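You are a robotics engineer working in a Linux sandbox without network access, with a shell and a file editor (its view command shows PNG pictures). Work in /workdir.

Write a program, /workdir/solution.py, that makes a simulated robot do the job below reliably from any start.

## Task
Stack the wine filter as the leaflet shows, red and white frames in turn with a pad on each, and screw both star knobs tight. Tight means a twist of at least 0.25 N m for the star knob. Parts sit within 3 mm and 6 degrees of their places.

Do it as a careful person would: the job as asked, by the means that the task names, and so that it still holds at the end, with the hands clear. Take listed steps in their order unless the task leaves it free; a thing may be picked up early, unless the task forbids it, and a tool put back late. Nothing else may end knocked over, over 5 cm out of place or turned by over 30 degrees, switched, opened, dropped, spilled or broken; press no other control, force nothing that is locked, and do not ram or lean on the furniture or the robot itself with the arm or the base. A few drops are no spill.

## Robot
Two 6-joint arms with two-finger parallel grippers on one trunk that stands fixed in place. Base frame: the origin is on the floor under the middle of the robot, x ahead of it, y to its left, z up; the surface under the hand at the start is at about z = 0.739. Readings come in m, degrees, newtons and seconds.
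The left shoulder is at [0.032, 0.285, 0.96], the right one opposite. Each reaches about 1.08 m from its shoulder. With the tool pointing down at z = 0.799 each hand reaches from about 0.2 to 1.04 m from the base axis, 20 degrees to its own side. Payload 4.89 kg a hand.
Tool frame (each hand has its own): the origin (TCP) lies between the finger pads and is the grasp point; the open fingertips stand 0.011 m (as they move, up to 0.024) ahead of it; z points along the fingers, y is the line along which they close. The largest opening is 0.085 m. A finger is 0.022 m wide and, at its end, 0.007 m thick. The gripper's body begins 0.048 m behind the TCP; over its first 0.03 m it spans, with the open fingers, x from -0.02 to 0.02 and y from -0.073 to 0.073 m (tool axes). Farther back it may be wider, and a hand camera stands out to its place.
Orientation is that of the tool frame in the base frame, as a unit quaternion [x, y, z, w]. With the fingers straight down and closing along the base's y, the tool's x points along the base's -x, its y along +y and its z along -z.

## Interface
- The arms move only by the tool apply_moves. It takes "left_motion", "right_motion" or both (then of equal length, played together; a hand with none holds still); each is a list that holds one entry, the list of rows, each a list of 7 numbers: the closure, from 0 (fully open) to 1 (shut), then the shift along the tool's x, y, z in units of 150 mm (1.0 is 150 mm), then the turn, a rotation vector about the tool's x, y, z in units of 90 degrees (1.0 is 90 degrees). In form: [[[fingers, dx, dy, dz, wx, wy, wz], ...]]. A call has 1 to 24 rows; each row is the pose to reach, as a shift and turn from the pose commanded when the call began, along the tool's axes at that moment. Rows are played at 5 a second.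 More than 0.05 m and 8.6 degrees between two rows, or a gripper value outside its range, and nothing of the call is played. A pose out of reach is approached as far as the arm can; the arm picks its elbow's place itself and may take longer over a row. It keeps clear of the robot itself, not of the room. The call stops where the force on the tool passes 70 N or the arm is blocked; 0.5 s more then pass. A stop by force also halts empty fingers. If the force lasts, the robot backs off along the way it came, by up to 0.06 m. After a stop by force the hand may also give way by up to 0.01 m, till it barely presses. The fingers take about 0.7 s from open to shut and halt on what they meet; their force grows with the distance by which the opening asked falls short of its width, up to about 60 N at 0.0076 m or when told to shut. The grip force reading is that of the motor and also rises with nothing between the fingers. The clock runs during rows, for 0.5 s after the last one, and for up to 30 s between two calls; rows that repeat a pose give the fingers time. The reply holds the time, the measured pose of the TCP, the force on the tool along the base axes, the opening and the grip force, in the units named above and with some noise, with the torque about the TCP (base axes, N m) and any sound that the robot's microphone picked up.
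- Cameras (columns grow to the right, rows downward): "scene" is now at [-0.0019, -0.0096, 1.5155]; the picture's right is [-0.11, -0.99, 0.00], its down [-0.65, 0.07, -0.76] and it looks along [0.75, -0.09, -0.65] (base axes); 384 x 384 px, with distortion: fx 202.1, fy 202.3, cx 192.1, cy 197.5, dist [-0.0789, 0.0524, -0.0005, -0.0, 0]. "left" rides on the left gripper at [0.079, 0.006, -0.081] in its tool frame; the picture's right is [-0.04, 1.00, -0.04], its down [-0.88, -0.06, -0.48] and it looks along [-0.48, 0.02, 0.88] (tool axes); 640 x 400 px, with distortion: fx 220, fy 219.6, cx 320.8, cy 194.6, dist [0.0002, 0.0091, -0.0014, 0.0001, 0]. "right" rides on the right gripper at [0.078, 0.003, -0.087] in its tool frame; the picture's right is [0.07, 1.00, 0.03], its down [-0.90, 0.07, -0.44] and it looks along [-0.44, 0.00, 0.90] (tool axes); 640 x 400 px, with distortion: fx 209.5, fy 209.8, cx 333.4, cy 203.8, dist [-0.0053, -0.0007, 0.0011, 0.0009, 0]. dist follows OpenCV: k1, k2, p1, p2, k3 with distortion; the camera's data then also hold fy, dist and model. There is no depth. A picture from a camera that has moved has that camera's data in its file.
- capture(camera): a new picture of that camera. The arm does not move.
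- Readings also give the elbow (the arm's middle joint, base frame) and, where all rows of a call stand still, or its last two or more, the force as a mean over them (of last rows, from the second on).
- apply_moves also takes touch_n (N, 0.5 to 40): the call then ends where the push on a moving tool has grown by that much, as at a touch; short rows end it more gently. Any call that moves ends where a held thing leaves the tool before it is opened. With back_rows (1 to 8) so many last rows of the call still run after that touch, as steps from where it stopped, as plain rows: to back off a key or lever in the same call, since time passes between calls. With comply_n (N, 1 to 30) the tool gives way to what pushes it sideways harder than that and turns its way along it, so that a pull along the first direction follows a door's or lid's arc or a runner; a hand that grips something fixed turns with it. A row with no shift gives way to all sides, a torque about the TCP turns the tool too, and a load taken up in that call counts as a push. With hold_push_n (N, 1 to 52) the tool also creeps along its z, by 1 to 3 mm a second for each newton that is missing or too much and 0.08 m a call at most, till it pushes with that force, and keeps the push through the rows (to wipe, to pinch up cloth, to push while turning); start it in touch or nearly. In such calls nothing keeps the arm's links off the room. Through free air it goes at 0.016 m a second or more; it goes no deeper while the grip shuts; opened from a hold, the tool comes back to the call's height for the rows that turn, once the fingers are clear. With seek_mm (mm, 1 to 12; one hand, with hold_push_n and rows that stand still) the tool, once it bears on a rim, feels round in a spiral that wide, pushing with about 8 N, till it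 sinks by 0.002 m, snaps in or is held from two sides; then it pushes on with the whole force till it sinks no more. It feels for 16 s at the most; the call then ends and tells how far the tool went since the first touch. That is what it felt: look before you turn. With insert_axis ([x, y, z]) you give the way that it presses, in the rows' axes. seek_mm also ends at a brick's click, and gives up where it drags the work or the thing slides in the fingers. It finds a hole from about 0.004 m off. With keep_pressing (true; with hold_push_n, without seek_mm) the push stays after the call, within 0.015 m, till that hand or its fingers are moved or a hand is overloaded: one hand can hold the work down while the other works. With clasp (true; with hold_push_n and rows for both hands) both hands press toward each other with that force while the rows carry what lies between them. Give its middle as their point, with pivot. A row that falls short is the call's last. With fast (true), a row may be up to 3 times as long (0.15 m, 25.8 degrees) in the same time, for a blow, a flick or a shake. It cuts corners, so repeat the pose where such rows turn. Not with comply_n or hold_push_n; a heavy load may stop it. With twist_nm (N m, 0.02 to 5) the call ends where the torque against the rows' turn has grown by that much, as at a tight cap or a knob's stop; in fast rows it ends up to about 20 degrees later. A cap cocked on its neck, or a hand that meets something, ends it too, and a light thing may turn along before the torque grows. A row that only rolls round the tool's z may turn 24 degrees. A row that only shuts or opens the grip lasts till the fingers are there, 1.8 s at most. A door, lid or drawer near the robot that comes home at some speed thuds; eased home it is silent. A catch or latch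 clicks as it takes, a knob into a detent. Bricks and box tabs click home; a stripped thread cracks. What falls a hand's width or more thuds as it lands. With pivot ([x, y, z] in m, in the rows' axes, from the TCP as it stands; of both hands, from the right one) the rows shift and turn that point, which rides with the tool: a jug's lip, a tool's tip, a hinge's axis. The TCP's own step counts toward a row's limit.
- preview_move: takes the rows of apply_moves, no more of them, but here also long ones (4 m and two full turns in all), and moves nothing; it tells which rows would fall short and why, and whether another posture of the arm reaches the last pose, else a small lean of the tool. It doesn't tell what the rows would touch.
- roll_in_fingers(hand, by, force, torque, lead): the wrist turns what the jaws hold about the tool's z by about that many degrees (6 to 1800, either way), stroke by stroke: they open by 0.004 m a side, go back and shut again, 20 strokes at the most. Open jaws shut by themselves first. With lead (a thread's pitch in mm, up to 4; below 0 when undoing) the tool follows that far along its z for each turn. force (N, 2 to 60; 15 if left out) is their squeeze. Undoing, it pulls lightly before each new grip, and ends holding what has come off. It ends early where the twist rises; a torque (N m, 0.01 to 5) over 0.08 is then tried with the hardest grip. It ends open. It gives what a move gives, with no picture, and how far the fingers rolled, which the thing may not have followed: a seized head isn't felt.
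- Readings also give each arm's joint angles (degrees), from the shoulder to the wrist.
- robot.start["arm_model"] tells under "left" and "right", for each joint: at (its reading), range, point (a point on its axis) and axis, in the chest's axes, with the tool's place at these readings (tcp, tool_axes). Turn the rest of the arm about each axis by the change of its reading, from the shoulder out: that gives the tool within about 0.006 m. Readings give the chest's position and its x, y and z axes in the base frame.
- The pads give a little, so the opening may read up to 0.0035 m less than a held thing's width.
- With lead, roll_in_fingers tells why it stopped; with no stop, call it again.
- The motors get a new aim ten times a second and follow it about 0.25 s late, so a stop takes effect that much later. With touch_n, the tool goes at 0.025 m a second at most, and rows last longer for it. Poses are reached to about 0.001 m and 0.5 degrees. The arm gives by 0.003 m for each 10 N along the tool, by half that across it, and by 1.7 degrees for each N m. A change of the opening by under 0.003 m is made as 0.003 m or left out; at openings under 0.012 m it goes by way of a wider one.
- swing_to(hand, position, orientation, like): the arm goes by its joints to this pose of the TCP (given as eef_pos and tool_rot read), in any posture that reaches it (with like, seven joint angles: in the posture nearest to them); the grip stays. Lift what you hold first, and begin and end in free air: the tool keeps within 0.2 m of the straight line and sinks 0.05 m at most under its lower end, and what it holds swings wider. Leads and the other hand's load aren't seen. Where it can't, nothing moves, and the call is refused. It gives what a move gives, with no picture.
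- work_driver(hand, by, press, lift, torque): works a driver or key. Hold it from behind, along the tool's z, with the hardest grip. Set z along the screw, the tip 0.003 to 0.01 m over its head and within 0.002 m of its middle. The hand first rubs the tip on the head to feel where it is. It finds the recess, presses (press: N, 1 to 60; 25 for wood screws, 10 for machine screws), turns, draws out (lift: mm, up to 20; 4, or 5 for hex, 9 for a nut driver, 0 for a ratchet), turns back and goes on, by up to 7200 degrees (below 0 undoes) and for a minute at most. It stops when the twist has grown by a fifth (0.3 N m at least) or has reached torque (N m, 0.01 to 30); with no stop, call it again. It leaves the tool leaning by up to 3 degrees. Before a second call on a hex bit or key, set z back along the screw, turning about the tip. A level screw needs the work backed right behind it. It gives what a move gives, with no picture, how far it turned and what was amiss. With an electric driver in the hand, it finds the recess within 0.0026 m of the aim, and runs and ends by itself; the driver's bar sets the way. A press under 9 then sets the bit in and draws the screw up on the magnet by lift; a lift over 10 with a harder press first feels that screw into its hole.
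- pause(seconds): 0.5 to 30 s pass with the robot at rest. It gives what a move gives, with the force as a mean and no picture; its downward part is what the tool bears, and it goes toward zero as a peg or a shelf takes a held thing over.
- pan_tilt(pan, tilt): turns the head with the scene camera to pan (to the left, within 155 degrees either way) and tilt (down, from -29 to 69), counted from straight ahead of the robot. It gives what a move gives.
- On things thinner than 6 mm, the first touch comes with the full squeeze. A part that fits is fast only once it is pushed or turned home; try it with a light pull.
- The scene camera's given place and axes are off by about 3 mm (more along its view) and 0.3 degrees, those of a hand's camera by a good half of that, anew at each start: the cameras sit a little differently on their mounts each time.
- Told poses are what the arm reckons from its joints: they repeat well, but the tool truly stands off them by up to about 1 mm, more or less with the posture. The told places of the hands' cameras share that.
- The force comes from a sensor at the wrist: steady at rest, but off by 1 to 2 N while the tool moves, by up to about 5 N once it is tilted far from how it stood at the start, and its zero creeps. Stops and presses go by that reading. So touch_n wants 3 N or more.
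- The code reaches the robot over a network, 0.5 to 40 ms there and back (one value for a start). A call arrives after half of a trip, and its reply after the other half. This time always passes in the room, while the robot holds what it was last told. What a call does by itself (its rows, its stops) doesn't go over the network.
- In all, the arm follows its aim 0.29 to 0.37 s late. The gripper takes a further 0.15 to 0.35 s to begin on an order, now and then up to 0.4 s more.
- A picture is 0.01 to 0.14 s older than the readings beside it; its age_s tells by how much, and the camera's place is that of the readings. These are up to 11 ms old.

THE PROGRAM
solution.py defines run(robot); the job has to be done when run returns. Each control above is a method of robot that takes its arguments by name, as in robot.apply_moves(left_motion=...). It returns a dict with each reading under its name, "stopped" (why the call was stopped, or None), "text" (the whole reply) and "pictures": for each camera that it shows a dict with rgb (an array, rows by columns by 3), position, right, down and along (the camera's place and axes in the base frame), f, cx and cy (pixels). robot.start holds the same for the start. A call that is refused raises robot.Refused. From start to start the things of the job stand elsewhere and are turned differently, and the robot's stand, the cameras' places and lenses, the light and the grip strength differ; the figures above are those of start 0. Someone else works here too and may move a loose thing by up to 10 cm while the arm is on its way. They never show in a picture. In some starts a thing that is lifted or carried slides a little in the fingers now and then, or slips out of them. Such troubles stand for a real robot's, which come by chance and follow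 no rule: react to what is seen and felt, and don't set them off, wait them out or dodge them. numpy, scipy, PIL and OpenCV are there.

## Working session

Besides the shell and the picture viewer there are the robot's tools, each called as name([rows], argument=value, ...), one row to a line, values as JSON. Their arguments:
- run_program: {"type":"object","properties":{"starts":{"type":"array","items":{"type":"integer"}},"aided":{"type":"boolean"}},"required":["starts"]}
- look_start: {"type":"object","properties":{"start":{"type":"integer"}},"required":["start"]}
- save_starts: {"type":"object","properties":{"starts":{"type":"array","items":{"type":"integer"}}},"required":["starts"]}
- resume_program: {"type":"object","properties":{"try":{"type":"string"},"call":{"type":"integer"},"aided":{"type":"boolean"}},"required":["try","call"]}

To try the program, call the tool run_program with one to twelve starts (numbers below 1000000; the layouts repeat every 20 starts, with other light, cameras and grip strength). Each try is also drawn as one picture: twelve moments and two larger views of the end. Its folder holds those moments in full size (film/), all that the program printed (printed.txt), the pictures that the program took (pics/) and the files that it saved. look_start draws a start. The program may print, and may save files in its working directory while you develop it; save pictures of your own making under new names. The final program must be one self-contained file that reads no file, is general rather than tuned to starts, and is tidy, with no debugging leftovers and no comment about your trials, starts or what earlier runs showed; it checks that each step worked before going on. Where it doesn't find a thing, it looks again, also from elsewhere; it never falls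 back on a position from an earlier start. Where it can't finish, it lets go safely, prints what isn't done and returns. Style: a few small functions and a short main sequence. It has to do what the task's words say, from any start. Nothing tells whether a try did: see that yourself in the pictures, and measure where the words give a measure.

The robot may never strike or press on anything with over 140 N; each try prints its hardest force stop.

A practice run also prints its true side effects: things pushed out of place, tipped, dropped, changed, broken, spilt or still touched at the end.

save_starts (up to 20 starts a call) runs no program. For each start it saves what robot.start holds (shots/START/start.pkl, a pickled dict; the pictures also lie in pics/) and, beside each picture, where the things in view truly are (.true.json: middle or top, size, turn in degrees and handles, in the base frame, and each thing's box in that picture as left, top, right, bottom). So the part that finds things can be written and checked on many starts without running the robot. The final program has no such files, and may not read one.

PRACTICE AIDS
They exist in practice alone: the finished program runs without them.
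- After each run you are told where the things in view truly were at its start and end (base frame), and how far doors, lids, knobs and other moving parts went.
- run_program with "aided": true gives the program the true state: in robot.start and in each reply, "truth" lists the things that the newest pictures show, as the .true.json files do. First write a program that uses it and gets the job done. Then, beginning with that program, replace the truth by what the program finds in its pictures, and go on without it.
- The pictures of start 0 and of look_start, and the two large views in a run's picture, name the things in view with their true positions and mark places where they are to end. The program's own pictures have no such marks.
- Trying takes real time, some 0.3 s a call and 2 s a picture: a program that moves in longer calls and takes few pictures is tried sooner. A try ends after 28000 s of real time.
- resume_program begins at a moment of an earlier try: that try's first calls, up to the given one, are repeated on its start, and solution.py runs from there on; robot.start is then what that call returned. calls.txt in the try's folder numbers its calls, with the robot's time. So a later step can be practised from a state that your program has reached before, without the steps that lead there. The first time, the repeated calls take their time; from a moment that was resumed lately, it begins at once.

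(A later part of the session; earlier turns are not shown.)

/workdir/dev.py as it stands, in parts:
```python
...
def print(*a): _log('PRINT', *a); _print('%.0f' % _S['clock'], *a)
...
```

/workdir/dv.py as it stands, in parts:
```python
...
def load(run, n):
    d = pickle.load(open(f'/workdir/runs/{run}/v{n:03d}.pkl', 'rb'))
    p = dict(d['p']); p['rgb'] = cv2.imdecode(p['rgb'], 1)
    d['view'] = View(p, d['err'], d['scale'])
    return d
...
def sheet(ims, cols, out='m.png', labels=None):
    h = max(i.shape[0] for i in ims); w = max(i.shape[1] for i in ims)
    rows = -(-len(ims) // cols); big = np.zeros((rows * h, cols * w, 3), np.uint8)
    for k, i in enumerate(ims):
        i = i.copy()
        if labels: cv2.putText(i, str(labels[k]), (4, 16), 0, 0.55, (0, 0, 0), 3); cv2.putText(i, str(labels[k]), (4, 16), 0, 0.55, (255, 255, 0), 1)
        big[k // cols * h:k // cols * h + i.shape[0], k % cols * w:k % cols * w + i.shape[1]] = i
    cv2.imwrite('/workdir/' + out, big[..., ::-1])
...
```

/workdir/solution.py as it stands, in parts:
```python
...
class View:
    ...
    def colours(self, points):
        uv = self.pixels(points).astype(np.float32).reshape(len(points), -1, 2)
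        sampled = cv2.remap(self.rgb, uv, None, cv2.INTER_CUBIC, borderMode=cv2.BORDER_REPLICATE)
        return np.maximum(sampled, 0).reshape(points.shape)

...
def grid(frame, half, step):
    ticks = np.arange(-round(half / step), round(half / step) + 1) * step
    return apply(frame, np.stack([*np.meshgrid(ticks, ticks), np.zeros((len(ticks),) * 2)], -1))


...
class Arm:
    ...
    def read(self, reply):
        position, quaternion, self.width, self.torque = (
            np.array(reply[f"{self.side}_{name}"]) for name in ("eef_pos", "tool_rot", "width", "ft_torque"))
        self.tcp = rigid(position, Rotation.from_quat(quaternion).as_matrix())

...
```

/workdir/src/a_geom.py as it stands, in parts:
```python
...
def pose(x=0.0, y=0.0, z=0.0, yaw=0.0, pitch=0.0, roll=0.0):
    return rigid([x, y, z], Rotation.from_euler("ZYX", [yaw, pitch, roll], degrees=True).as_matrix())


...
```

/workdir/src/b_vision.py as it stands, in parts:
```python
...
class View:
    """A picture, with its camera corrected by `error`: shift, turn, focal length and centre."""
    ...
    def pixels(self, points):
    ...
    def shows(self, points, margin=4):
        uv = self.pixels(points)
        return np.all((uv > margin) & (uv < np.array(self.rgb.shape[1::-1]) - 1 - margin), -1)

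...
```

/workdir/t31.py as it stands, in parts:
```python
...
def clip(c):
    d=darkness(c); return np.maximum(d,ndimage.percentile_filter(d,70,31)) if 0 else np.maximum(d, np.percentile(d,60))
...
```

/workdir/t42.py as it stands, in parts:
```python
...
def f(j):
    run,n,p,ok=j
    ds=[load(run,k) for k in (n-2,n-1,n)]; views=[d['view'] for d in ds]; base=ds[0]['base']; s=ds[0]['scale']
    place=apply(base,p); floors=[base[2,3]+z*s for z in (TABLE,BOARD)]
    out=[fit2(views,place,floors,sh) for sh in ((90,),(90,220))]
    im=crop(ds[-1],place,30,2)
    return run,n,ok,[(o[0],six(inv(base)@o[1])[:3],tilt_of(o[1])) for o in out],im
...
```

run_program(starts=[93,95,96,98,99,103,105,106,107,111,112,117])

```text
start 93: the program ran to its end; ended at 1387 s after 514 calls; force stops 0; side effects: none; picture: runs/030_start93/film.png
truly, at the start (base frame, m): red filter frame middle [0.546, 0.482, 0.756], turned 112.0 degrees; filter pad middle [0.615, 0.298, 0.765], turned -164.0 degrees; white filter frame middle [0.825, -0.275, 0.757], turned -112.0 degrees; filter pad middle [0.684, -0.121, 0.765], turned 18.0 degrees; red filter frame middle [0.784, 0.475, 0.759], turned 168.0 degrees; filter pad middle [0.771, 0.328, 0.765], turned -6.0 degrees; white filter frame middle [0.676, -0.292, 0.757], turned -169.0 degrees; filter pad middle [0.833, -0.097, 0.765], turned -163.0 degrees; pressure plate middle [0.827, 0.11, 0.766], turned 114.0 degrees; washer middle [0.719, 0.233, 0.762], turned -63.0 degrees; washer middle [0.754, -0.027, 0.762], turned 81.0 degrees; star knob middle [0.588, 0.202, 0.766], turned -13.0 degrees; star knob middle [0.576, 0.044, 0.756], turned 84.0 degrees; filter base middle [0.683, 0.097, 0.806], turned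 -82.0 degrees; grey plastic board middle [0.725, 0.103, 0.753], turned -82.0 degrees
truly, at the end (base frame, m): red filter frame middle [0.692, 0.098, 0.777], turned -82.0 degrees; filter pad middle [0.694, 0.098, 0.785], turned -82.0 degrees; white filter frame middle [0.693, 0.097, 0.824], turned -82.0 degrees; filter pad middle [0.694, 0.098, 0.8], turned 98.0 degrees; red filter frame middle [0.693, 0.097, 0.808], turned 97.0 degrees; filter pad middle [0.694, 0.098, 0.816], turned 98.0 degrees; white filter frame middle [0.694, 0.097, 0.792], turned -82.0 degrees; filter pad middle [0.694, 0.098, 0.832], turned 98.0 degrees; pressure plate middle [0.694, 0.098, 0.847], turned 98.0 degrees; washer middle [0.7, 0.043, 0.843], turned -60.0 degrees; star knob middle [0.686, 0.152, 0.858], turned -176.0 degrees; star knob middle [0.701, 0.043, 0.858], turned -53.0 degrees
white frame: it left the fingers
white frame: it left the fingers
The filter is stacked, and both knobs took a twist of 0.51 N m or more.

start 95: the program ran to its end; ended at 1294 s after 470 calls; force stops 0; side effects: none; picture: runs/030_start95/film.png
truly, at the start (base frame, m): red filter frame middle [0.825, 0.107, 0.763], turned -171.0 degrees; filter pad middle [0.747, -0.018, 0.769], turned 0.0 degrees; white filter frame middle [0.845, -0.639, 0.763], turned 156.0 degrees; filter pad middle [0.653, -0.432, 0.769], turned 0.0 degrees; red filter frame middle [0.99, 0.026, 0.763], turned -7.0 degrees; filter pad middle [0.907, -0.061, 0.769], turned 147.0 degrees; white filter frame middle [0.638, -0.55, 0.763], turned -165.0 degrees; filter pad middle [0.818, -0.467, 0.769], turned 149.0 degrees; pressure plate middle [0.899, -0.293, 0.77], turned 61.0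 degrees; washer middle [0.821, -0.127, 0.767], turned -72.0 degrees; washer middle [0.763, -0.376, 0.767], turned 64.0 degrees; star knob middle [0.698, -0.117, 0.77], turned 137.0 degrees; star knob middle [0.618, -0.362, 0.77], turned 108.0 degrees; filter base middle [0.737, -0.236, 0.808], turned -103.0 degrees; grey plastic board middle [0.781, -0.245, 0.758], turned -103.0 degrees
truly, at the end (base frame, m): red filter frame middle [0.748, -0.237, 0.78], turned -103.0 degrees; white filter frame middle [0.748, -0.238, 0.826], turned -104.0 degrees; red filter frame middle [0.748, -0.237, 0.811], turned -104.0 degrees; filter pad middle [0.748, -0.238, 0.833], turned -103.0 degrees; white filter frame middle [0.747, -0.237, 0.795], turned -104.0 degrees; pressure plate middle [0.748, -0.237, 0.847], turned 76.0 degrees; washer middle [0.76, -0.187, 0.844], turned -81.0 degrees; star knob middle [0.76, -0.186, 0.858], turned -29.0 degrees; star knob middle [0.735, -0.288, 0.858], turned -32.0 degrees
The filter is stacked, and both knobs took a twist of 0.50 N m or more.

start 96: the program ran to its end; ended at 1583 s after 764 calls; force stops 0; side effects: none; picture: runs/030_start96/film.png
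truly, at the start (base frame, m): red filter frame middle [0.708, 0.233, 0.748], turned -63.0 degrees; filter pad middle [0.781, 0.075, 0.756], turned -162.0 degrees; white filter frame middle [0.929, -0.537, 0.747], turned -92.0 degrees; filter pad middle [0.756, -0.341, 0.756], turned 163.0 degrees; red filter frame middle [0.963, 0.25, 0.747], turned 91.0 degrees; filter pad middle [0.94, 0.066, 0.756], turned 162.0 degrees; white filter frame middle [0.762, -0.476, 0.75], turned 100.0 degrees; filter pad middle [0.913, -0.353, 0.756], turned 170.0 degrees; pressure plate middle [0.935, -0.211, 0.757], turned 126.0 degrees; washer middle [0.86, -0.017, 0.753], turned 79.0 degrees; washer middle [0.848, -0.267, 0.753], turned -94.0 degrees; star knob middle [0.745, -0.008, 0.757], turned -103.0 degrees; star knob middle [0.663, -0.177, 0.748], turned -168.0 degrees; filter base middle [0.802, -0.138, 0.797], turned -94.0 degrees
truly, at the end (base frame, m): red filter frame middle [0.816, -0.141, 0.768], turned -95.0 degrees; filter pad middle [0.816, -0.14, 0.791], turned -94.0 degrees; white filter frame middle [0.816, -0.141, 0.815], turned 85.0 degrees; filter pad middle [0.816, -0.141, 0.776], turned 86.0 degrees; red filter frame middle [0.816, -0.141, 0.799], turned -95.0 degrees; filter pad middle [0.816, -0.14, 0.823], turned -94.0 degrees; white filter frame middle [0.816, -0.141, 0.783], turned -95.0 degrees; filter pad middle [0.815, -0.141, 0.807], turned 85.0 degrees; pressure plate middle [0.816, -0.141, 0.837], turned 85.0 degrees; washer middle [0.82, -0.086, 0.834], turned 78.0 degrees; washer middle [0.812, -0.194, 0.834], turned -95.0 degrees; star knob middle [0.82, -0.087, 0.848], turned 125.0 degrees; star knob middle [0.811, -0.195, 0.848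], turned 64.0 degrees
truly, parts that move: red gift box left outer wall turns from 90 (shut) to 0 (open) degrees: -0 at the start, -0 to -0 on the way, -0 at the end; red gift box left inner wall turns from 90 (shut) to 0 (open) degrees: 0 at the start, 0 to 0 on the way, 0 at the end; red gift box left front ear turns from 90 (shut) to 0 (open) degrees: -0 at the start, -0 to -0 on the way, -0 at the end
The filter is stacked, and both knobs took a twist of 0.50 N m or more.

start 98: the program ran to its end; ended at 1260 s after 511 calls; force stops 0; side effects: none; picture: runs/030_start98/film.png
truly, at the start (base frame, m): red filter frame middle [0.651, -0.372, 0.755], turned 169.0 degrees; filter pad middle [0.68, 0.22, 0.761], turned -33.0 degrees; white filter frame middle [0.782, -0.383, 0.755], turned -102.0 degrees; filter pad middle [0.649, -0.228, 0.761], turned 164.0 degrees; red filter frame middle [0.908, 0.36, 0.755], turned 140.0 degrees; filter pad middle [0.845, 0.208, 0.761], turned -29.0 degrees; white filter frame middle [0.642, 0.327, 0.755], turned -161.0 degrees; filter pad middle [0.815, -0.244, 0.761], turned 0.0 degrees; pressure plate middle [0.836, -0.052, 0.762], turned -80.0 degrees; washer middle [0.767, 0.123, 0.759], turned 102.0 degrees; washer middle [0.752, -0.147, 0.759], turned 91.0 degrees; star knob middle [0.789, 0.313, 0.762], turned -79.0 degrees; star knob middle [0.602, -0.057, 0.762], turned 65.0 degrees; filter base middle [0.703, -0.009, 0.802], turned -94.0 degrees; grey plastic board middle [0.748, -0.012, 0.749], turned -94.0 degrees; wine filter leaflet middle [1.025, -0.039, 0.872], turned -93.0 degrees
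truly, at the end (base frame, m): red filter frame middle [0.714, -0.01, 0.773], turned -93.0 degrees; filter pad middle [0.715, -0.01, 0.796], turned -94.0 degrees; white filter frame middle [0.714, -0.01, 0.819], turned -94.0 degrees; filter pad middle [0.714, -0.01, 0.781], turned 86.0 degrees; red filter frame middle [0.714, -0.01, 0.804], turned 86.0 degrees; filter pad middle [0.715, -0.01, 0.827], turned 86.0 degrees; white filter frame middle [0.714, -0.009, 0.788], turned -94.0 degrees; filter pad middle [0.714, -0.01, 0.812], turned -94.0 degrees; pressure plate middle [0.715, -0.009, 0.842], turned -94.0 degrees; washer middle [0.717, 0.045, 0.838], turned 108.0 degrees; washer middle [0.71, -0.064, 0.838], turned 93.0 degrees; star knob middle [0.717, 0.044, 0.852], turned 146.0 degrees; star knob middle [0.711, -0.063, 0.852], turned -46.0 degrees
The filter is stacked, and both knobs took a twist of 0.45 N m or more.

start 99: the program ran to its end; ended at 1241 s after 441 calls; force stops 0; side effects: none; picture: runs/030_start99/film.png
truly, at the start (base frame, m): red filter frame middle [0.685, 0.392, 0.754], turned 33.0 degrees; filter pad middle [0.686, 0.242, 0.76], turned 18.0 degrees; white filter frame middle [0.98, -0.298, 0.754], turned 148.0 degrees; filter pad middle [0.752, -0.18, 0.76], turned 7.0 degrees; red filter frame middle [0.851, 0.392, 0.754], turned 12.0 degrees; filter pad middle [0.844, 0.26, 0.76], turned -12.0 degrees; white filter frame middle [0.737, -0.33, 0.754], turned 127.0 degrees; filter pad middle [0.909, -0.152, 0.76], turned -141.0 degrees; pressure plate middle [0.925, -0.006, 0.76], turned 75.0 degrees; washer middle [0.793, 0.17, 0.757], turned -50.0 degrees; washer middle [0.829, -0.082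, 0.757], turned 96.0 degrees; star knob middle [0.657, 0.153, 0.761], turned 33.0 degrees; star knob middle [0.648, -0.086, 0.751], turned -127.0 degrees; filter base middle [0.756, 0.036, 0.798], turned -81.0 degrees; grey plastic board middle [0.798, 0.042, 0.748], turned -81.0 degrees
truly, at the end (base frame, m): red filter frame middle [0.766, 0.038, 0.771], turned -82.0 degrees; filter pad middle [0.765, 0.037, 0.778], turned 98.0 degrees; white filter frame middle [0.766, 0.038, 0.816], turned -82.0 degrees; filter pad middle [0.765, 0.038, 0.793], turned -82.0 degrees; red filter frame middle [0.765, 0.038, 0.801], turned -82.0 degrees; filter pad middle [0.765, 0.038, 0.808], turned 98.0 degrees; white filter frame middle [0.765, 0.037, 0.786], turned -82.0 degrees; filter pad middle [0.766, 0.038, 0.823], turned -82.0 degrees; pressure plate middle [0.766, 0.038, 0.837], turned 98.0 degrees; star knob middle [0.773, -0.014, 0.847], turned -49.0 degrees; star knob middle [0.758, 0.089, 0.847], turned 137.0 degrees
The filter is stacked, and both knobs took a twist of 0.55 N m or more.

start 103: the program ran to its end; ended at 1275 s after 503 calls; force stops 0; side effects: none; picture: runs/030_start103/film.png
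truly, at the start (base frame, m): red filter frame middle [0.639, 0.539, 0.752], turned -46.0 degrees; filter pad middle [0.672, 0.39, 0.758], turned -9.0 degrees; white filter frame middle [1.01, -0.156, 0.748], turned -77.0 degrees; filter pad middle [0.728, -0.027, 0.758], turned -16.0 degrees; red filter frame middle [0.822, 0.593, 0.75], turned 42.0 degrees; filter pad middle [0.824, 0.421, 0.758], turned 11.0 degrees; white filter frame middle [0.752, -0.169, 0.752], turned -164.0 degrees; filter pad middle [0.89, -0.006, 0.758], turned 12.0 degrees; pressure plate middle [0.878, 0.129, 0.759], turned -87.0 degrees; washer middle [0.773, 0.322, 0.755], turned -74.0 degrees; washer middle [0.809, 0.068, 0.755], turned -99.0 degrees; star knob middle [0.673, 0.311, 0.759], turned -144.0 degrees; star knob middle [0.669, 0.044, 0.759], turned -142.0 degrees; filter base middle [0.736, 0.19, 0.798], turned -81.0 degrees
truly, at the end (base frame, m): red filter frame middle [0.747, 0.192, 0.769], turned -82.0 degrees; white filter frame middle [0.746, 0.191, 0.815], turned 98.0 degrees; red filter frame middle [0.746, 0.191, 0.8], turned -81.0 degrees; filter pad middle [0.747, 0.191, 0.808], turned 98.0 degrees; white filter frame middle [0.747, 0.19, 0.785], turned 98.0 degrees; pressure plate middle [0.747, 0.191, 0.837], turned -82.0 degrees; star knob middle [0.754, 0.139, 0.848], turned 29.0 degrees; star knob middle [0.739, 0.244, 0.848], turned 35.0 degrees
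The filter is stacked, and both knobs took a twist of 0.50 N m or more.

start 105: the program ran to its end; ended at 1484 s after 557 calls; force stops 0; side effects: none; picture: runs/030_start105/film.png
truly, at the start (base frame, m): red filter frame middle [0.834, 0.185, 0.757], turned -173.0 degrees; filter pad middle [0.801, 0.06, 0.762], turned -7.0 degrees; white filter frame middle [0.79, -0.555, 0.757], turned -130.0 degrees; filter pad middle [0.696, -0.377, 0.762], turned -34.0 degrees; red filter frame middle [1.064, 0.086, 0.755], turned -171.0 degrees; filter pad middle [0.958, 0.013, 0.762], turned 162.0 degrees; white filter frame middle [0.628, -0.469, 0.757], turned -9.0 degrees; filter pad middle [0.845, -0.421, 0.762], turned -37.0 degrees; pressure plate middle [0.915, -0.224, 0.764], turned -47.0 degrees; washer middle [0.866, -0.048, 0.76], turned 89.0 degrees; washer middle [0.804, -0.313, 0.76], turned 66.0 degrees; star knob middle [0.924, 0.155, 0.764], turned -141.0 degrees; star knob middle [0.657, -0.187, 0.754], turned 3.0 degrees; filter base middle [0.781, -0.169, 0.802], turned -105.0 degrees; grey plastic board middle [0.825, -0.18, 0.751], turned -105.0 degrees
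truly, at the end (base frame, m): red filter frame middle [0.792, -0.171, 0.774], turned 75.0 degrees; filter pad middle [0.791, -0.171, 0.797], turned 75.0 degrees; white filter frame middle [0.792, -0.171, 0.82], turned -105.0 degrees; filter pad middle [0.791, -0.17, 0.782], turned -105.0 degrees; red filter frame middle [0.792, -0.171, 0.805], turned -105.0 degrees; white filter frame middle [0.792, -0.172, 0.789], turned 75.0 degrees; pressure plate middle [0.791, -0.171, 0.842], turned -105.0 degrees; star knob middle [0.805, -0.12, 0.852], turned -152.0 degrees; star knob middle [0.778, -0.222, 0.852], turned 20.0 degrees
white frame: it left the fingers
star knob: the grasp missed
The filter is stacked, and both knobs took a twist of 0.51 N m or more.

start 106: the program ran to its end; ended at 1257 s after 514 calls; force stops 0; side effects: none; picture: runs/030_start106/film.png
truly, at the start (base frame, m): red filter frame middle [0.511, 0.506, 0.758], turned -153.0 degrees; filter pad middle [0.603, 0.379, 0.765], turned 32.0 degrees; white filter frame middle [0.963, -0.133, 0.755], turned -8.0 degrees; filter pad middle [0.694, -0.057, 0.765], turned 161.0 degrees; red filter frame middle [0.778, 0.556, 0.759], turned 5.0 degrees; filter pad middle [0.758, 0.408, 0.765], turned -164.0 degrees; white filter frame middle [0.774, -0.181, 0.759], turned 28.0 degrees; filter pad middle [0.845, -0.026, 0.765], turned -2.0 degrees; pressure plate middle [0.821, 0.168, 0.765], turned -58.0 degrees; washer middle [0.713, 0.308, 0.762], turned -72.0 degrees; washer middle [0.76, 0.043, 0.762], turned 76.0 degrees; star knob middle [0.763, 0.299, 0.765], turned -178.0 degrees; star knob middle [0.593, 0.05, 0.756], turned -93.0 degrees; filter base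 middle [0.682, 0.166, 0.802], turned -79.0 degrees; grey plastic board middle [0.725, 0.174, 0.753], turned -79.0 degrees
truly, at the end (base frame, m): red filter frame middle [0.693, 0.169, 0.775], turned 100.0 degrees; filter pad middle [0.693, 0.168, 0.782], turned 100.0 degrees; white filter frame middle [0.692, 0.169, 0.819], turned 100.0 degrees; red filter frame middle [0.693, 0.169, 0.804], turned -80.0 degrees; white filter frame middle [0.692, 0.169, 0.789], turned 100.0 degrees; filter pad middle [0.692, 0.168, 0.826], turned -80.0 degrees; pressure plate middle [0.693, 0.169, 0.84], turned -80.0 degrees; star knob middle [0.683, 0.219, 0.85], turned 25.0 degrees; star knob middle [0.701, 0.118, 0.85], turned 131.0 degrees
white frame: it left the fingers
pressure plate: the grasp missed
The filter is stacked, and both knobs took a twist of 0.50 N m or more.

start 107: the program ran to its end; ended at 1326 s after 507 calls; force stops 0; side effects: none; picture: runs/030_start107/film.png
truly, at the start (base frame, m): red filter frame middle [0.623, 0.455, 0.76], turned -120.0 degrees; filter pad middle [0.64, 0.331, 0.766], turned -171.0 degrees; white filter frame middle [0.842, -0.271, 0.758], turned -72.0 degrees; filter pad middle [0.684, -0.1, 0.766], turned -176.0 degrees; red filter frame middle [0.869, 0.501, 0.757], turned 49.0 degrees; filter pad middle [0.792, 0.34, 0.766], turned -164.0 degrees; white filter frame middle [0.64, -0.248, 0.76], turned 178.0 degrees; filter pad middle [0.833, -0.091, 0.766], turned 159.0 degrees; pressure plate middle [0.844, 0.111, 0.767], turned -31.0 degrees; washer middle [0.739, 0.255, 0.763], turned 96.0 degrees; washer middle [0.762, -0.008, 0.763], turned -77.0 degrees; star knob middle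 [0.657, 0.235, 0.767], turned -34.0 degrees; star knob middle [0.572, 0.045, 0.758], turned 45.0 degrees; filter base middle [0.697, 0.118, 0.807], turned -85.0 degrees; grey plastic board middle [0.739, 0.122, 0.754], turned -85.0 degrees
truly, at the end (base frame, m): red filter frame middle [0.708, 0.119, 0.778], turned 95.0 degrees; filter pad middle [0.709, 0.119, 0.786], turned -85.0 degrees; white filter frame middle [0.708, 0.119, 0.826], turned 95.0 degrees; filter pad middle [0.709, 0.119, 0.802], turned -86.0 degrees; red filter frame middle [0.708, 0.119, 0.81], turned -85.0 degrees; filter pad middle [0.709, 0.119, 0.818], turned -85.0 degrees; white filter frame middle [0.708, 0.119, 0.794], turned 94.0 degrees; filter pad middle [0.709, 0.119, 0.834], turned 95.0 degrees; pressure plate middle [0.709, 0.119, 0.848], turned -85.0 degrees; washer middle [0.713, 0.064, 0.845], turned 95.0 degrees; star knob middle [0.704, 0.174, 0.859], turned 64.0 degrees; star knob middle [0.713, 0.064, 0.859], turned 118.0 degrees
white frame: the grasp missed
The filter is stacked, and both knobs took a twist of 0.51 N m or more.

start 111: the program ran to its end; ended at 1342 s after 487 calls; force stops 0; side effects: none; picture: runs/030_start111/film.png
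truly, at the start (base frame, m): red filter frame middle [0.673, 0.403, 0.755], turned -14.0 degrees; filter pad middle [0.71, 0.248, 0.761], turned -8.0 degrees; white filter frame middle [0.927, -0.318, 0.754], turned 1.0 degrees; filter pad middle [0.757, -0.176, 0.761], turned 14.0 degrees; red filter frame middle [0.851, 0.43, 0.754], turned -41.0 degrees; filter pad middle [0.867, 0.268, 0.761], turned 5.0 degrees; white filter frame middle [0.707, -0.329, 0.755], turned -66.0 degrees; filter pad middle [0.905, -0.158, 0.761], turned 11.0 degrees; pressure plate middle [0.89, 0.017, 0.761], turned -84.0 degrees; washer middle [0.807, 0.177, 0.758], turned -70.0 degrees; washer middle [0.833, -0.076, 0.758], turned 122.0 degrees; star knob middle [0.671, 0.154, 0.761], turned -68.0 degrees; star knob middle [0.733, -0.09, 0.761], turned 158.0 degrees; filter base middle [0.765, 0.043, 0.799], turned -84.0 degrees; grey plastic board middle [0.808, 0.048, 0.749], turned -84.0 degrees
truly, at the end (base frame, m): red filter frame middle [0.777, 0.043, 0.771], turned -86.0 degrees; filter pad middle [0.776, 0.044, 0.779], turned 94.0 degrees; white filter frame middle [0.777, 0.043, 0.816], turned 94.0 degrees; filter pad middle [0.777, 0.045, 0.794], turned -86.0 degrees; red filter frame middle [0.776, 0.043, 0.801], turned -86.0 degrees; filter pad middle [0.777, 0.043, 0.809], turned 94.0 degrees; white filter frame middle [0.775, 0.043, 0.786], turned 94.0 degrees; filter pad middle [0.777, 0.044, 0.824], turned -86.0 degrees; pressure plate middle [0.776, 0.043, 0.838], turned -86.0 degrees; washer middle [0.781, -0.008, 0.834], turned -70.0 degrees; washer middle [0.773, 0.096, 0.834], turned 118.0 degrees; star knob middle [0.78, -0.008, 0.848], turned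 -130.0 degrees; star knob middle [0.772, 0.095, 0.848], turned 103.0 degrees
truly, parts that move: red gift box left front ear turns from 90 (shut) to 0 (open) degrees: -0 at the start, -0 to -0 on the way, -0 at the end; red gift box left inner wall turns from 90 (shut) to 0 (open) degrees: 0 at the start, 0 to 0 on the way, 0 at the end
red frame: the grasp missed
The filter is stacked, and both knobs took a twist of 0.51 N m or more.

start 112: the program ran to its end; ended at 1242 s after 491 calls; force stops 0; side effects: none; picture: runs/030_start112/film.png
truly, at the start (base frame, m): red filter frame middle [0.598, -0.325, 0.758], turned -99.0 degrees; filter pad middle [0.676, 0.233, 0.764], turned -178.0 degrees; white filter frame middle [0.835, -0.333, 0.758], turned 173.0 degrees; filter pad middle [0.661, -0.197, 0.764], turned -164.0 degrees; red filter frame middle [0.896, 0.412, 0.755], turned 122.0 degrees; filter pad middle [0.841, 0.229, 0.764], turned -177.0 degrees; white filter frame middle [0.643, 0.358, 0.758], turned 176.0 degrees; filter pad middle [0.828, -0.207, 0.764], turned -10.0 degrees; pressure plate middle [0.856, -0.01, 0.765], turned -41.0 degrees; washer middle [0.763, 0.144, 0.761], turned -102.0 degrees; washer middle [0.753, -0.114, 0.761], turned -107.0 degrees; star knob middle [0.651, 0.15, 0.765], turned 38.0 degrees; star knob middle [0.642, -0.077, 0.765], turned -23.0 degrees
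truly, at the end (base frame, m): red filter frame middle [0.715, 0.015, 0.775], turned -93.0 degrees; filter pad middle [0.715, 0.016, 0.782], turned -93.0 degrees; white filter frame middle [0.715, 0.016, 0.819], turned -93.0 degrees; filter pad middle [0.714, 0.017, 0.797], turned -93.0 degrees; red filter frame middle [0.716, 0.016, 0.804], turned 87.0 degrees; filter pad middle [0.716, 0.016, 0.812], turned -93.0 degrees; white filter frame middle [0.715, 0.016, 0.789], turned 86.0 degrees; filter pad middle [0.714, 0.016, 0.826], turned -93.0 degrees; pressure plate middle [0.716, 0.015, 0.84], turned -93.0 degrees; washer middle [0.713, -0.035, 0.837], turned -105.0 degrees; washer middle [0.718, 0.068, 0.837], turned -116.0 degrees; star knob middle [0.712, -0.035, 0.85], turned 102.0 degrees; star knob middle [0.718, 0.067, 0.85], turned 50.0 degrees
The filter is stacked, and both knobs took a twist of 0.56 N m or more.

start 117: the program ran to its end; ended at 1464 s after 533 calls; force stops 0; side effects: none; picture: runs/030_start117/film.png
truly, at the start (base frame, m): red filter frame middle [0.66, 0.349, 0.757], turned -147.0 degrees; filter pad middle [0.713, 0.228, 0.762], turned 172.0 degrees; white filter frame middle [0.958, -0.339, 0.753], turned -128.0 degrees; filter pad middle [0.706, -0.193, 0.762], turned 166.0 degrees; red filter frame middle [0.884, 0.364, 0.757], turned -106.0 degrees; filter pad middle [0.861, 0.236, 0.762], turned -10.0 degrees; white filter frame middle [0.629, -0.337, 0.754], turned 86.0 degrees; filter pad middle [0.867, -0.194, 0.762], turned -23.0 degrees; pressure plate middle [0.877, -0.001, 0.763], turned -99.0 degrees; washer middle [0.795, 0.147, 0.76], turned 91.0 degrees; washer middle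 [0.794, -0.102, 0.76], turned -108.0 degrees; star knob middle [0.629, 0.063, 0.754], turned -29.0 degrees; star knob middle [0.625, -0.077, 0.754], turned 157.0 degrees; filter base middle [0.745, 0.022, 0.801], turned -90.0 degrees; grey plastic board middle [0.788, 0.022, 0.751], turned -90.0 degrees
truly, at the end (base frame, m): red filter frame middle [0.756, 0.021, 0.773], turned 89.0 degrees; filter pad middle [0.756, 0.022, 0.781], turned -91.0 degrees; white filter frame middle [0.756, 0.022, 0.818], turned -91.0 degrees; filter pad middle [0.755, 0.022, 0.796], turned 89.0 degrees; red filter frame middle [0.756, 0.021, 0.803], turned 89.0 degrees; filter pad middle [0.757, 0.022, 0.811], turned 89.0 degrees; white filter frame middle [0.755, 0.021, 0.788], turned -91.0 degrees; filter pad middle [0.756, 0.021, 0.826], turned -90.0 degrees; pressure plate middle [0.757, 0.022, 0.84], turned -91.0 degrees; washer middle [0.756, -0.03, 0.836], turned 91.0 degrees; washer middle [0.757, 0.074, 0.836], turned -113.0 degrees; star knob middle [0.755, -0.03, 0.85], turned 37.0 degrees; star knob middle [0.756, 0.074, 0.85], turned -139.0 degrees
pad: it left the fingers
white frame: the grasp missed
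white frame: it left the fingers
The filter is stacked, and both knobs took a twist of 0.48 N m or more.
```

```bash
cd /workdir && cmp solution.py runs/030_start93/solution.py && echo same; ls runs/030_start103/pics | tail -4; tail -3 runs/030_start103/calls.txt | cut -c1-200; grep -n "roll_in" runs/030_start103/calls.txt | head -2 | cut -c1-200; python3 -c "
import cv2; print(cv2.imread('runs/030_start103/film.png').shape)"; cat runs/030_start103/pics/$(ls runs/030_start103/pics | grep json | tail -1) | head -c 700
```

```text
same
539_left.json
539_left.png
541_left.json
541_left.png
501 1269.9 s apply_moves
502 1271.4 s apply_moves
503 1275.0 s apply_moves
346:346 769.1 s roll_in_fingers
348:348 829.0 s roll_in_fingers
(1000, 1280, 3)
{"position": [0.7143, 0.1811, 0.9946], "right": [-0.2141, 0.9768, 0.0073], "down": [0.8463, 0.1818, 0.5009], "along": [0.488, 0.1134, -0.8654], "f": 264.2, "cx": 322.2, "cy": 188.0, "fy": 263.9, "dist": [-0.0536, 0.0118, 0.0001, 0.0007, 0], "model": "radial", "age_s": 0.044}
```

View /workdir/runs/030_start103/film.png

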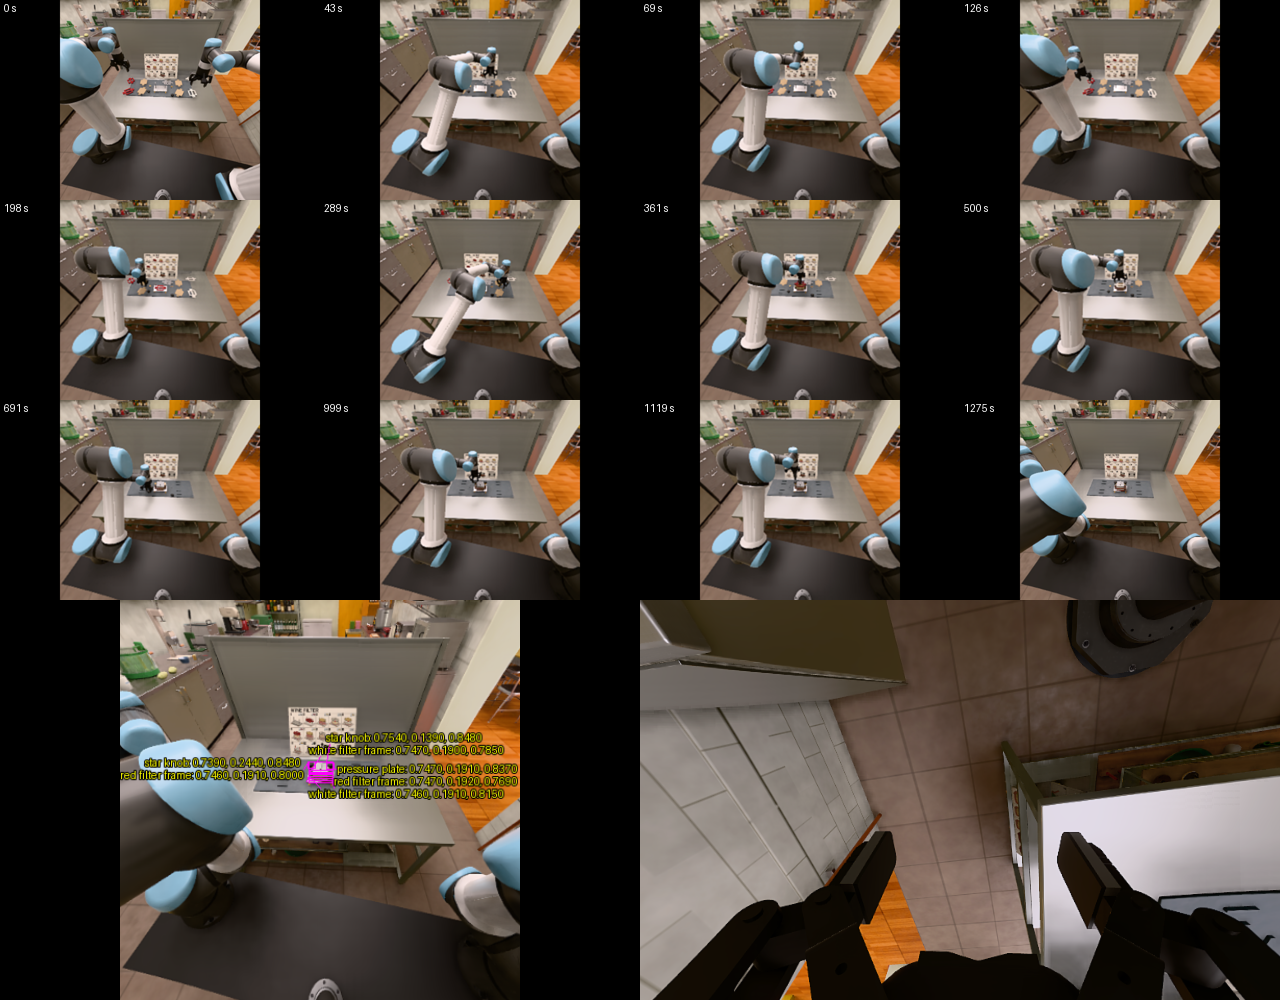

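```bash
cd /workdir && cat > t35.py <<'EOF'
from dv import *
import json,re
P={93:(.694,.098,.847),95:(.748,-.237,.847),96:(.816,-.141,.837),98:(.715,-.009,.842),99:(.766,.038,.837),103:(.747,.191,.837),105:(.791,-.171,.842),106:(.693,.169,.84),107:(.709,.119,.848),111:(.776,.043,.838),112:(.716,.015,.84),117:(.757,.022,.84)}
ims=[];lab=[]
def view(f):
    j=json.load(open(f)); j['rgb']=cv2.imread(f[:-4]+'png')[...,::-1].copy(); return View(j,np.zeros(9),1)
def cut(v,p):
    c=v.pixels(p); h=int(0.088*v.focal[0]/((p-v.eye)@v.pose[:3,2]))
    return cv2.resize(cv2.getRectSubPix(np.uint8(v.rgb),(2*h,int(1.6*h)),tuple(map(float,c))),(220,176),interpolation=cv2.INTER_CUBIC)
for s,p in P.items():
    p=np.array(p)-[0,0,0.015]
    fs=sorted(f for f in glob.glob(f'runs/030_start{s}/pics/*.json') if 'true' not in f and '/000_' not in f)
    calls=[l.split()[-1] for l in open(f'runs/030_start{s}/calls.txt')]
    after=calls[calls.index('roll_in_fingers'):].count('capture')
    vs=[view(f) for f in fs[-after-16:-after]]
    vs=[v for v in vs if v.shows(p,40)]
    top=[v for v in vs if abs(v.eye[1]-p[1])<0.025 and v.eye[0]-p[0]>-0.075][-1]
    side=min(vs,key=lambda v:(v.eye-p)[0]+0.2*abs((v.eye-p)[1]))
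    for v in (top,side,view(fs[-1])): ims.append(cut(v,p)); lab.append(s)
sheet(ims,6,labels=lab)
EOF
python3 t35.py
```

```text
(no output)
```

View /workdir/m.png

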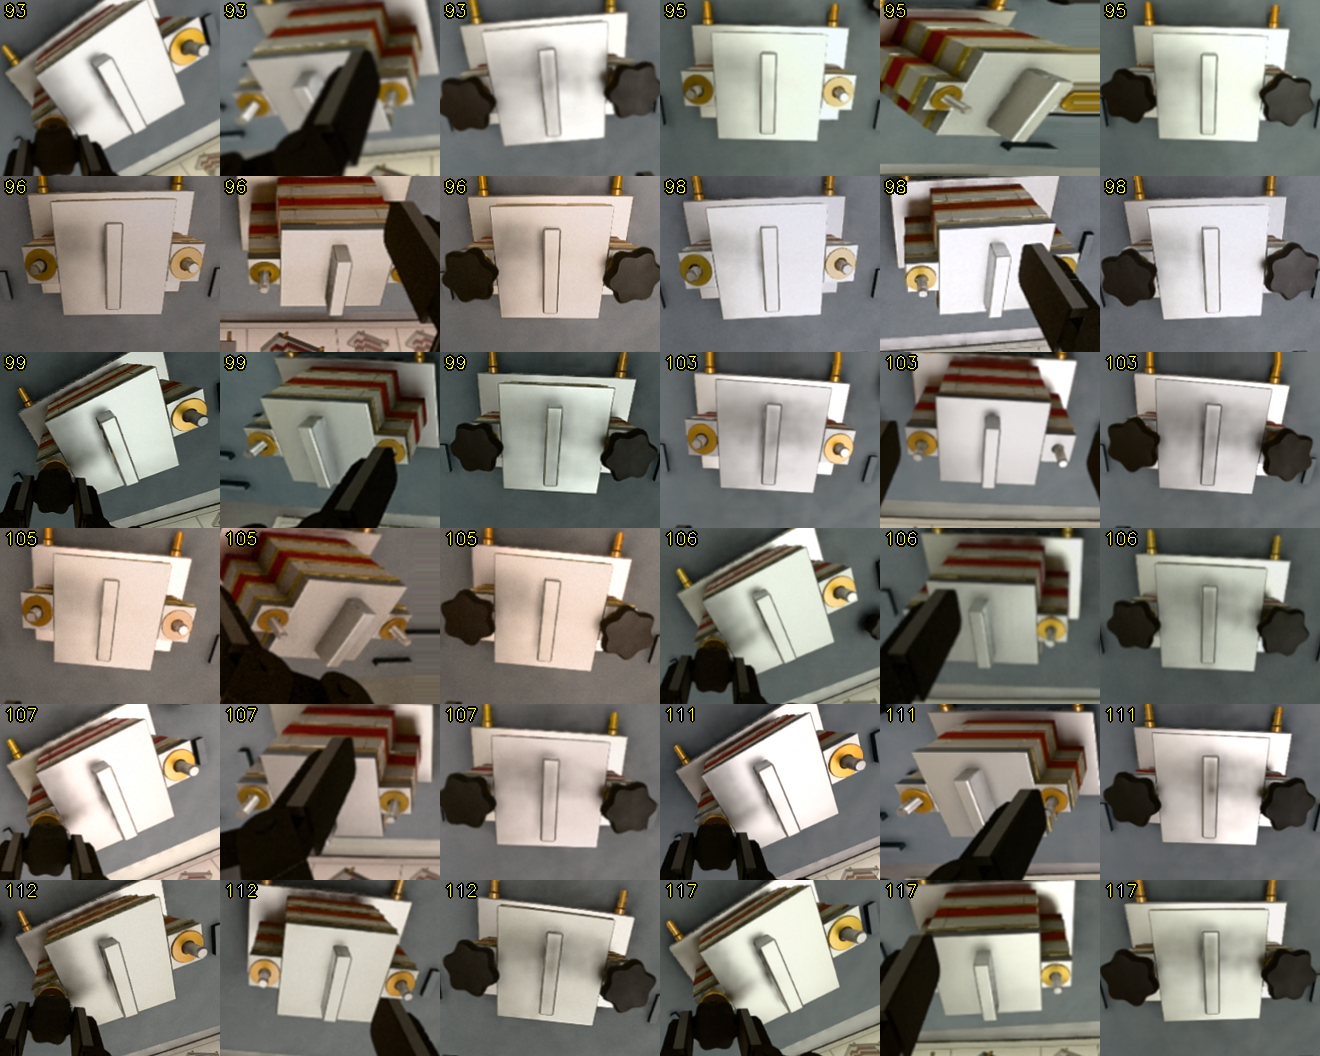

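```bash
cd /workdir && cat > t36.py <<'EOF'
exec(open('t35.py').read().split('for s,p in P.items()')[0])
Y={93:-82,95:-103,96:-94,98:-94,99:-81,103:-81,105:-105,106:-79,107:-85,111:-84,112:-93,117:-90}
for s,p in P.items():
    fs=sorted(f for f in glob.glob(f'runs/030_start{s}/pics/*.json') if 'true' not in f and '/000_' not in f)[:14]
    v=max(map(view,fs),key=lambda v:v.pose[2,2])
    sh=pose(p[0],p[1],p[2]-0.102,Y[s])@pose(0,0.2)@pose(roll=63)@pose(0,0.15)
    c=v.colours(grid(sh,0.26,0.0012))[::-1]
    ims.append(np.uint8(np.clip(c[60:300],0,255)).copy()); lab.append(s)
sheet(ims,3,labels=lab)
EOF
python3 t36.py; cat runs/030_*/printed.txt | grep -v "is stacked" | sort | uniq -c; grep -l "left the\|missed" runs/030_*/printed.txt | wc -l; grep -n "#" solution.py
```

```text
      1 pad: it left the fingers
      1 pressure plate: the grasp missed
      1 red frame: the grasp missed
      1 star knob: the grasp missed
      5 white frame: it left the fingers
      2 white frame: the grasp missed
6
19:# Sizes of the kit at scale 1; its true scale is measured by the cameras.
33:# Half the side of the square searched in a picture; the grid and the least score for matching a knob.
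45:# ---------------------------------------------------------------- geometry
140:# ---------------------------------------------------------------- seeing
450:# ---------------------------------------------------------------- moving
581:# ---------------------------------------------------------------- finding things
748:# ---------------------------------------------------------------- choosing a grasp
879:# ---------------------------------------------------------------- the job
```

View /workdir/m.png

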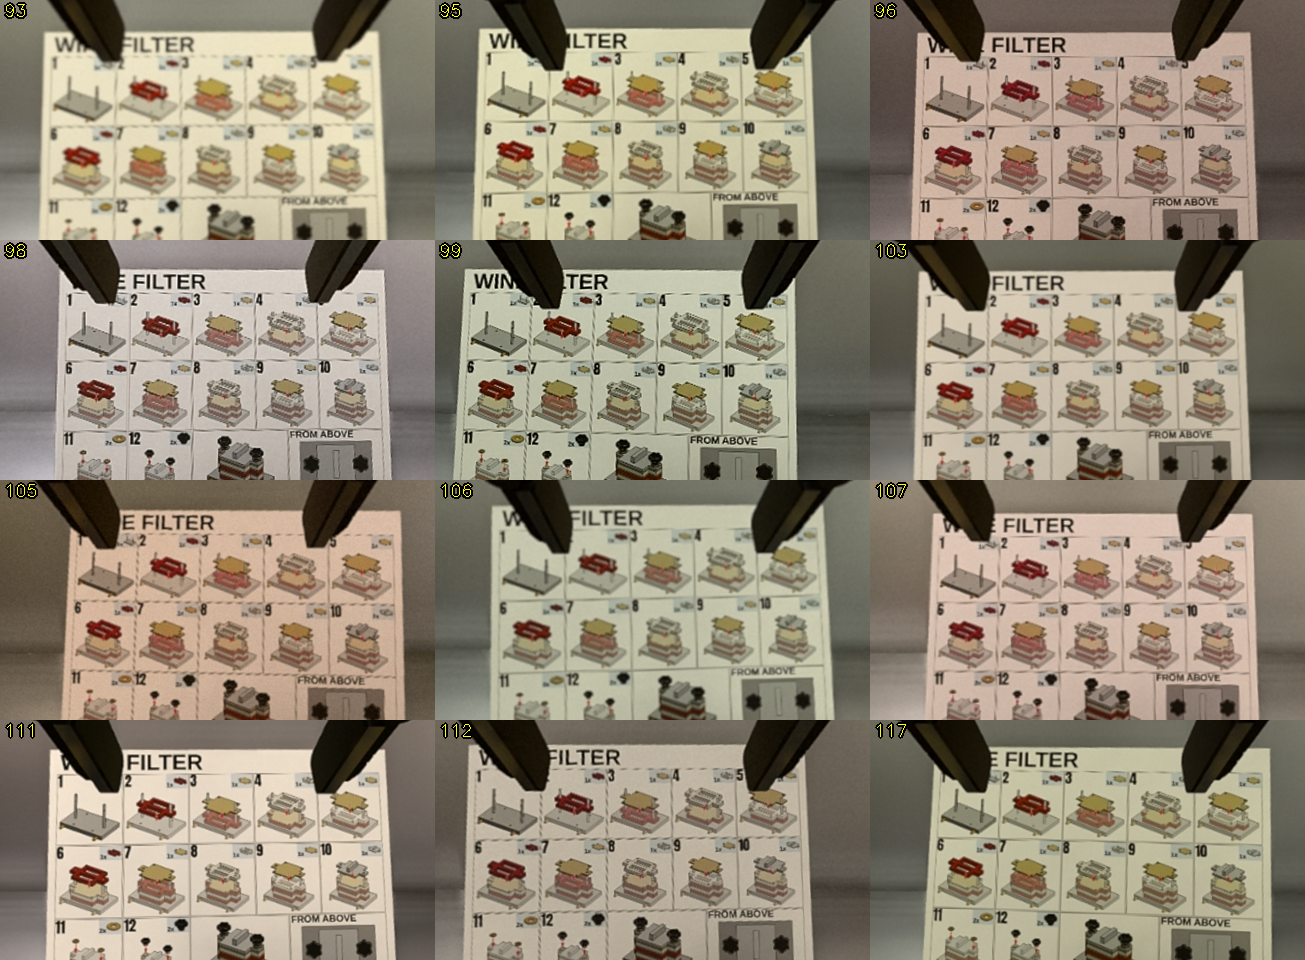

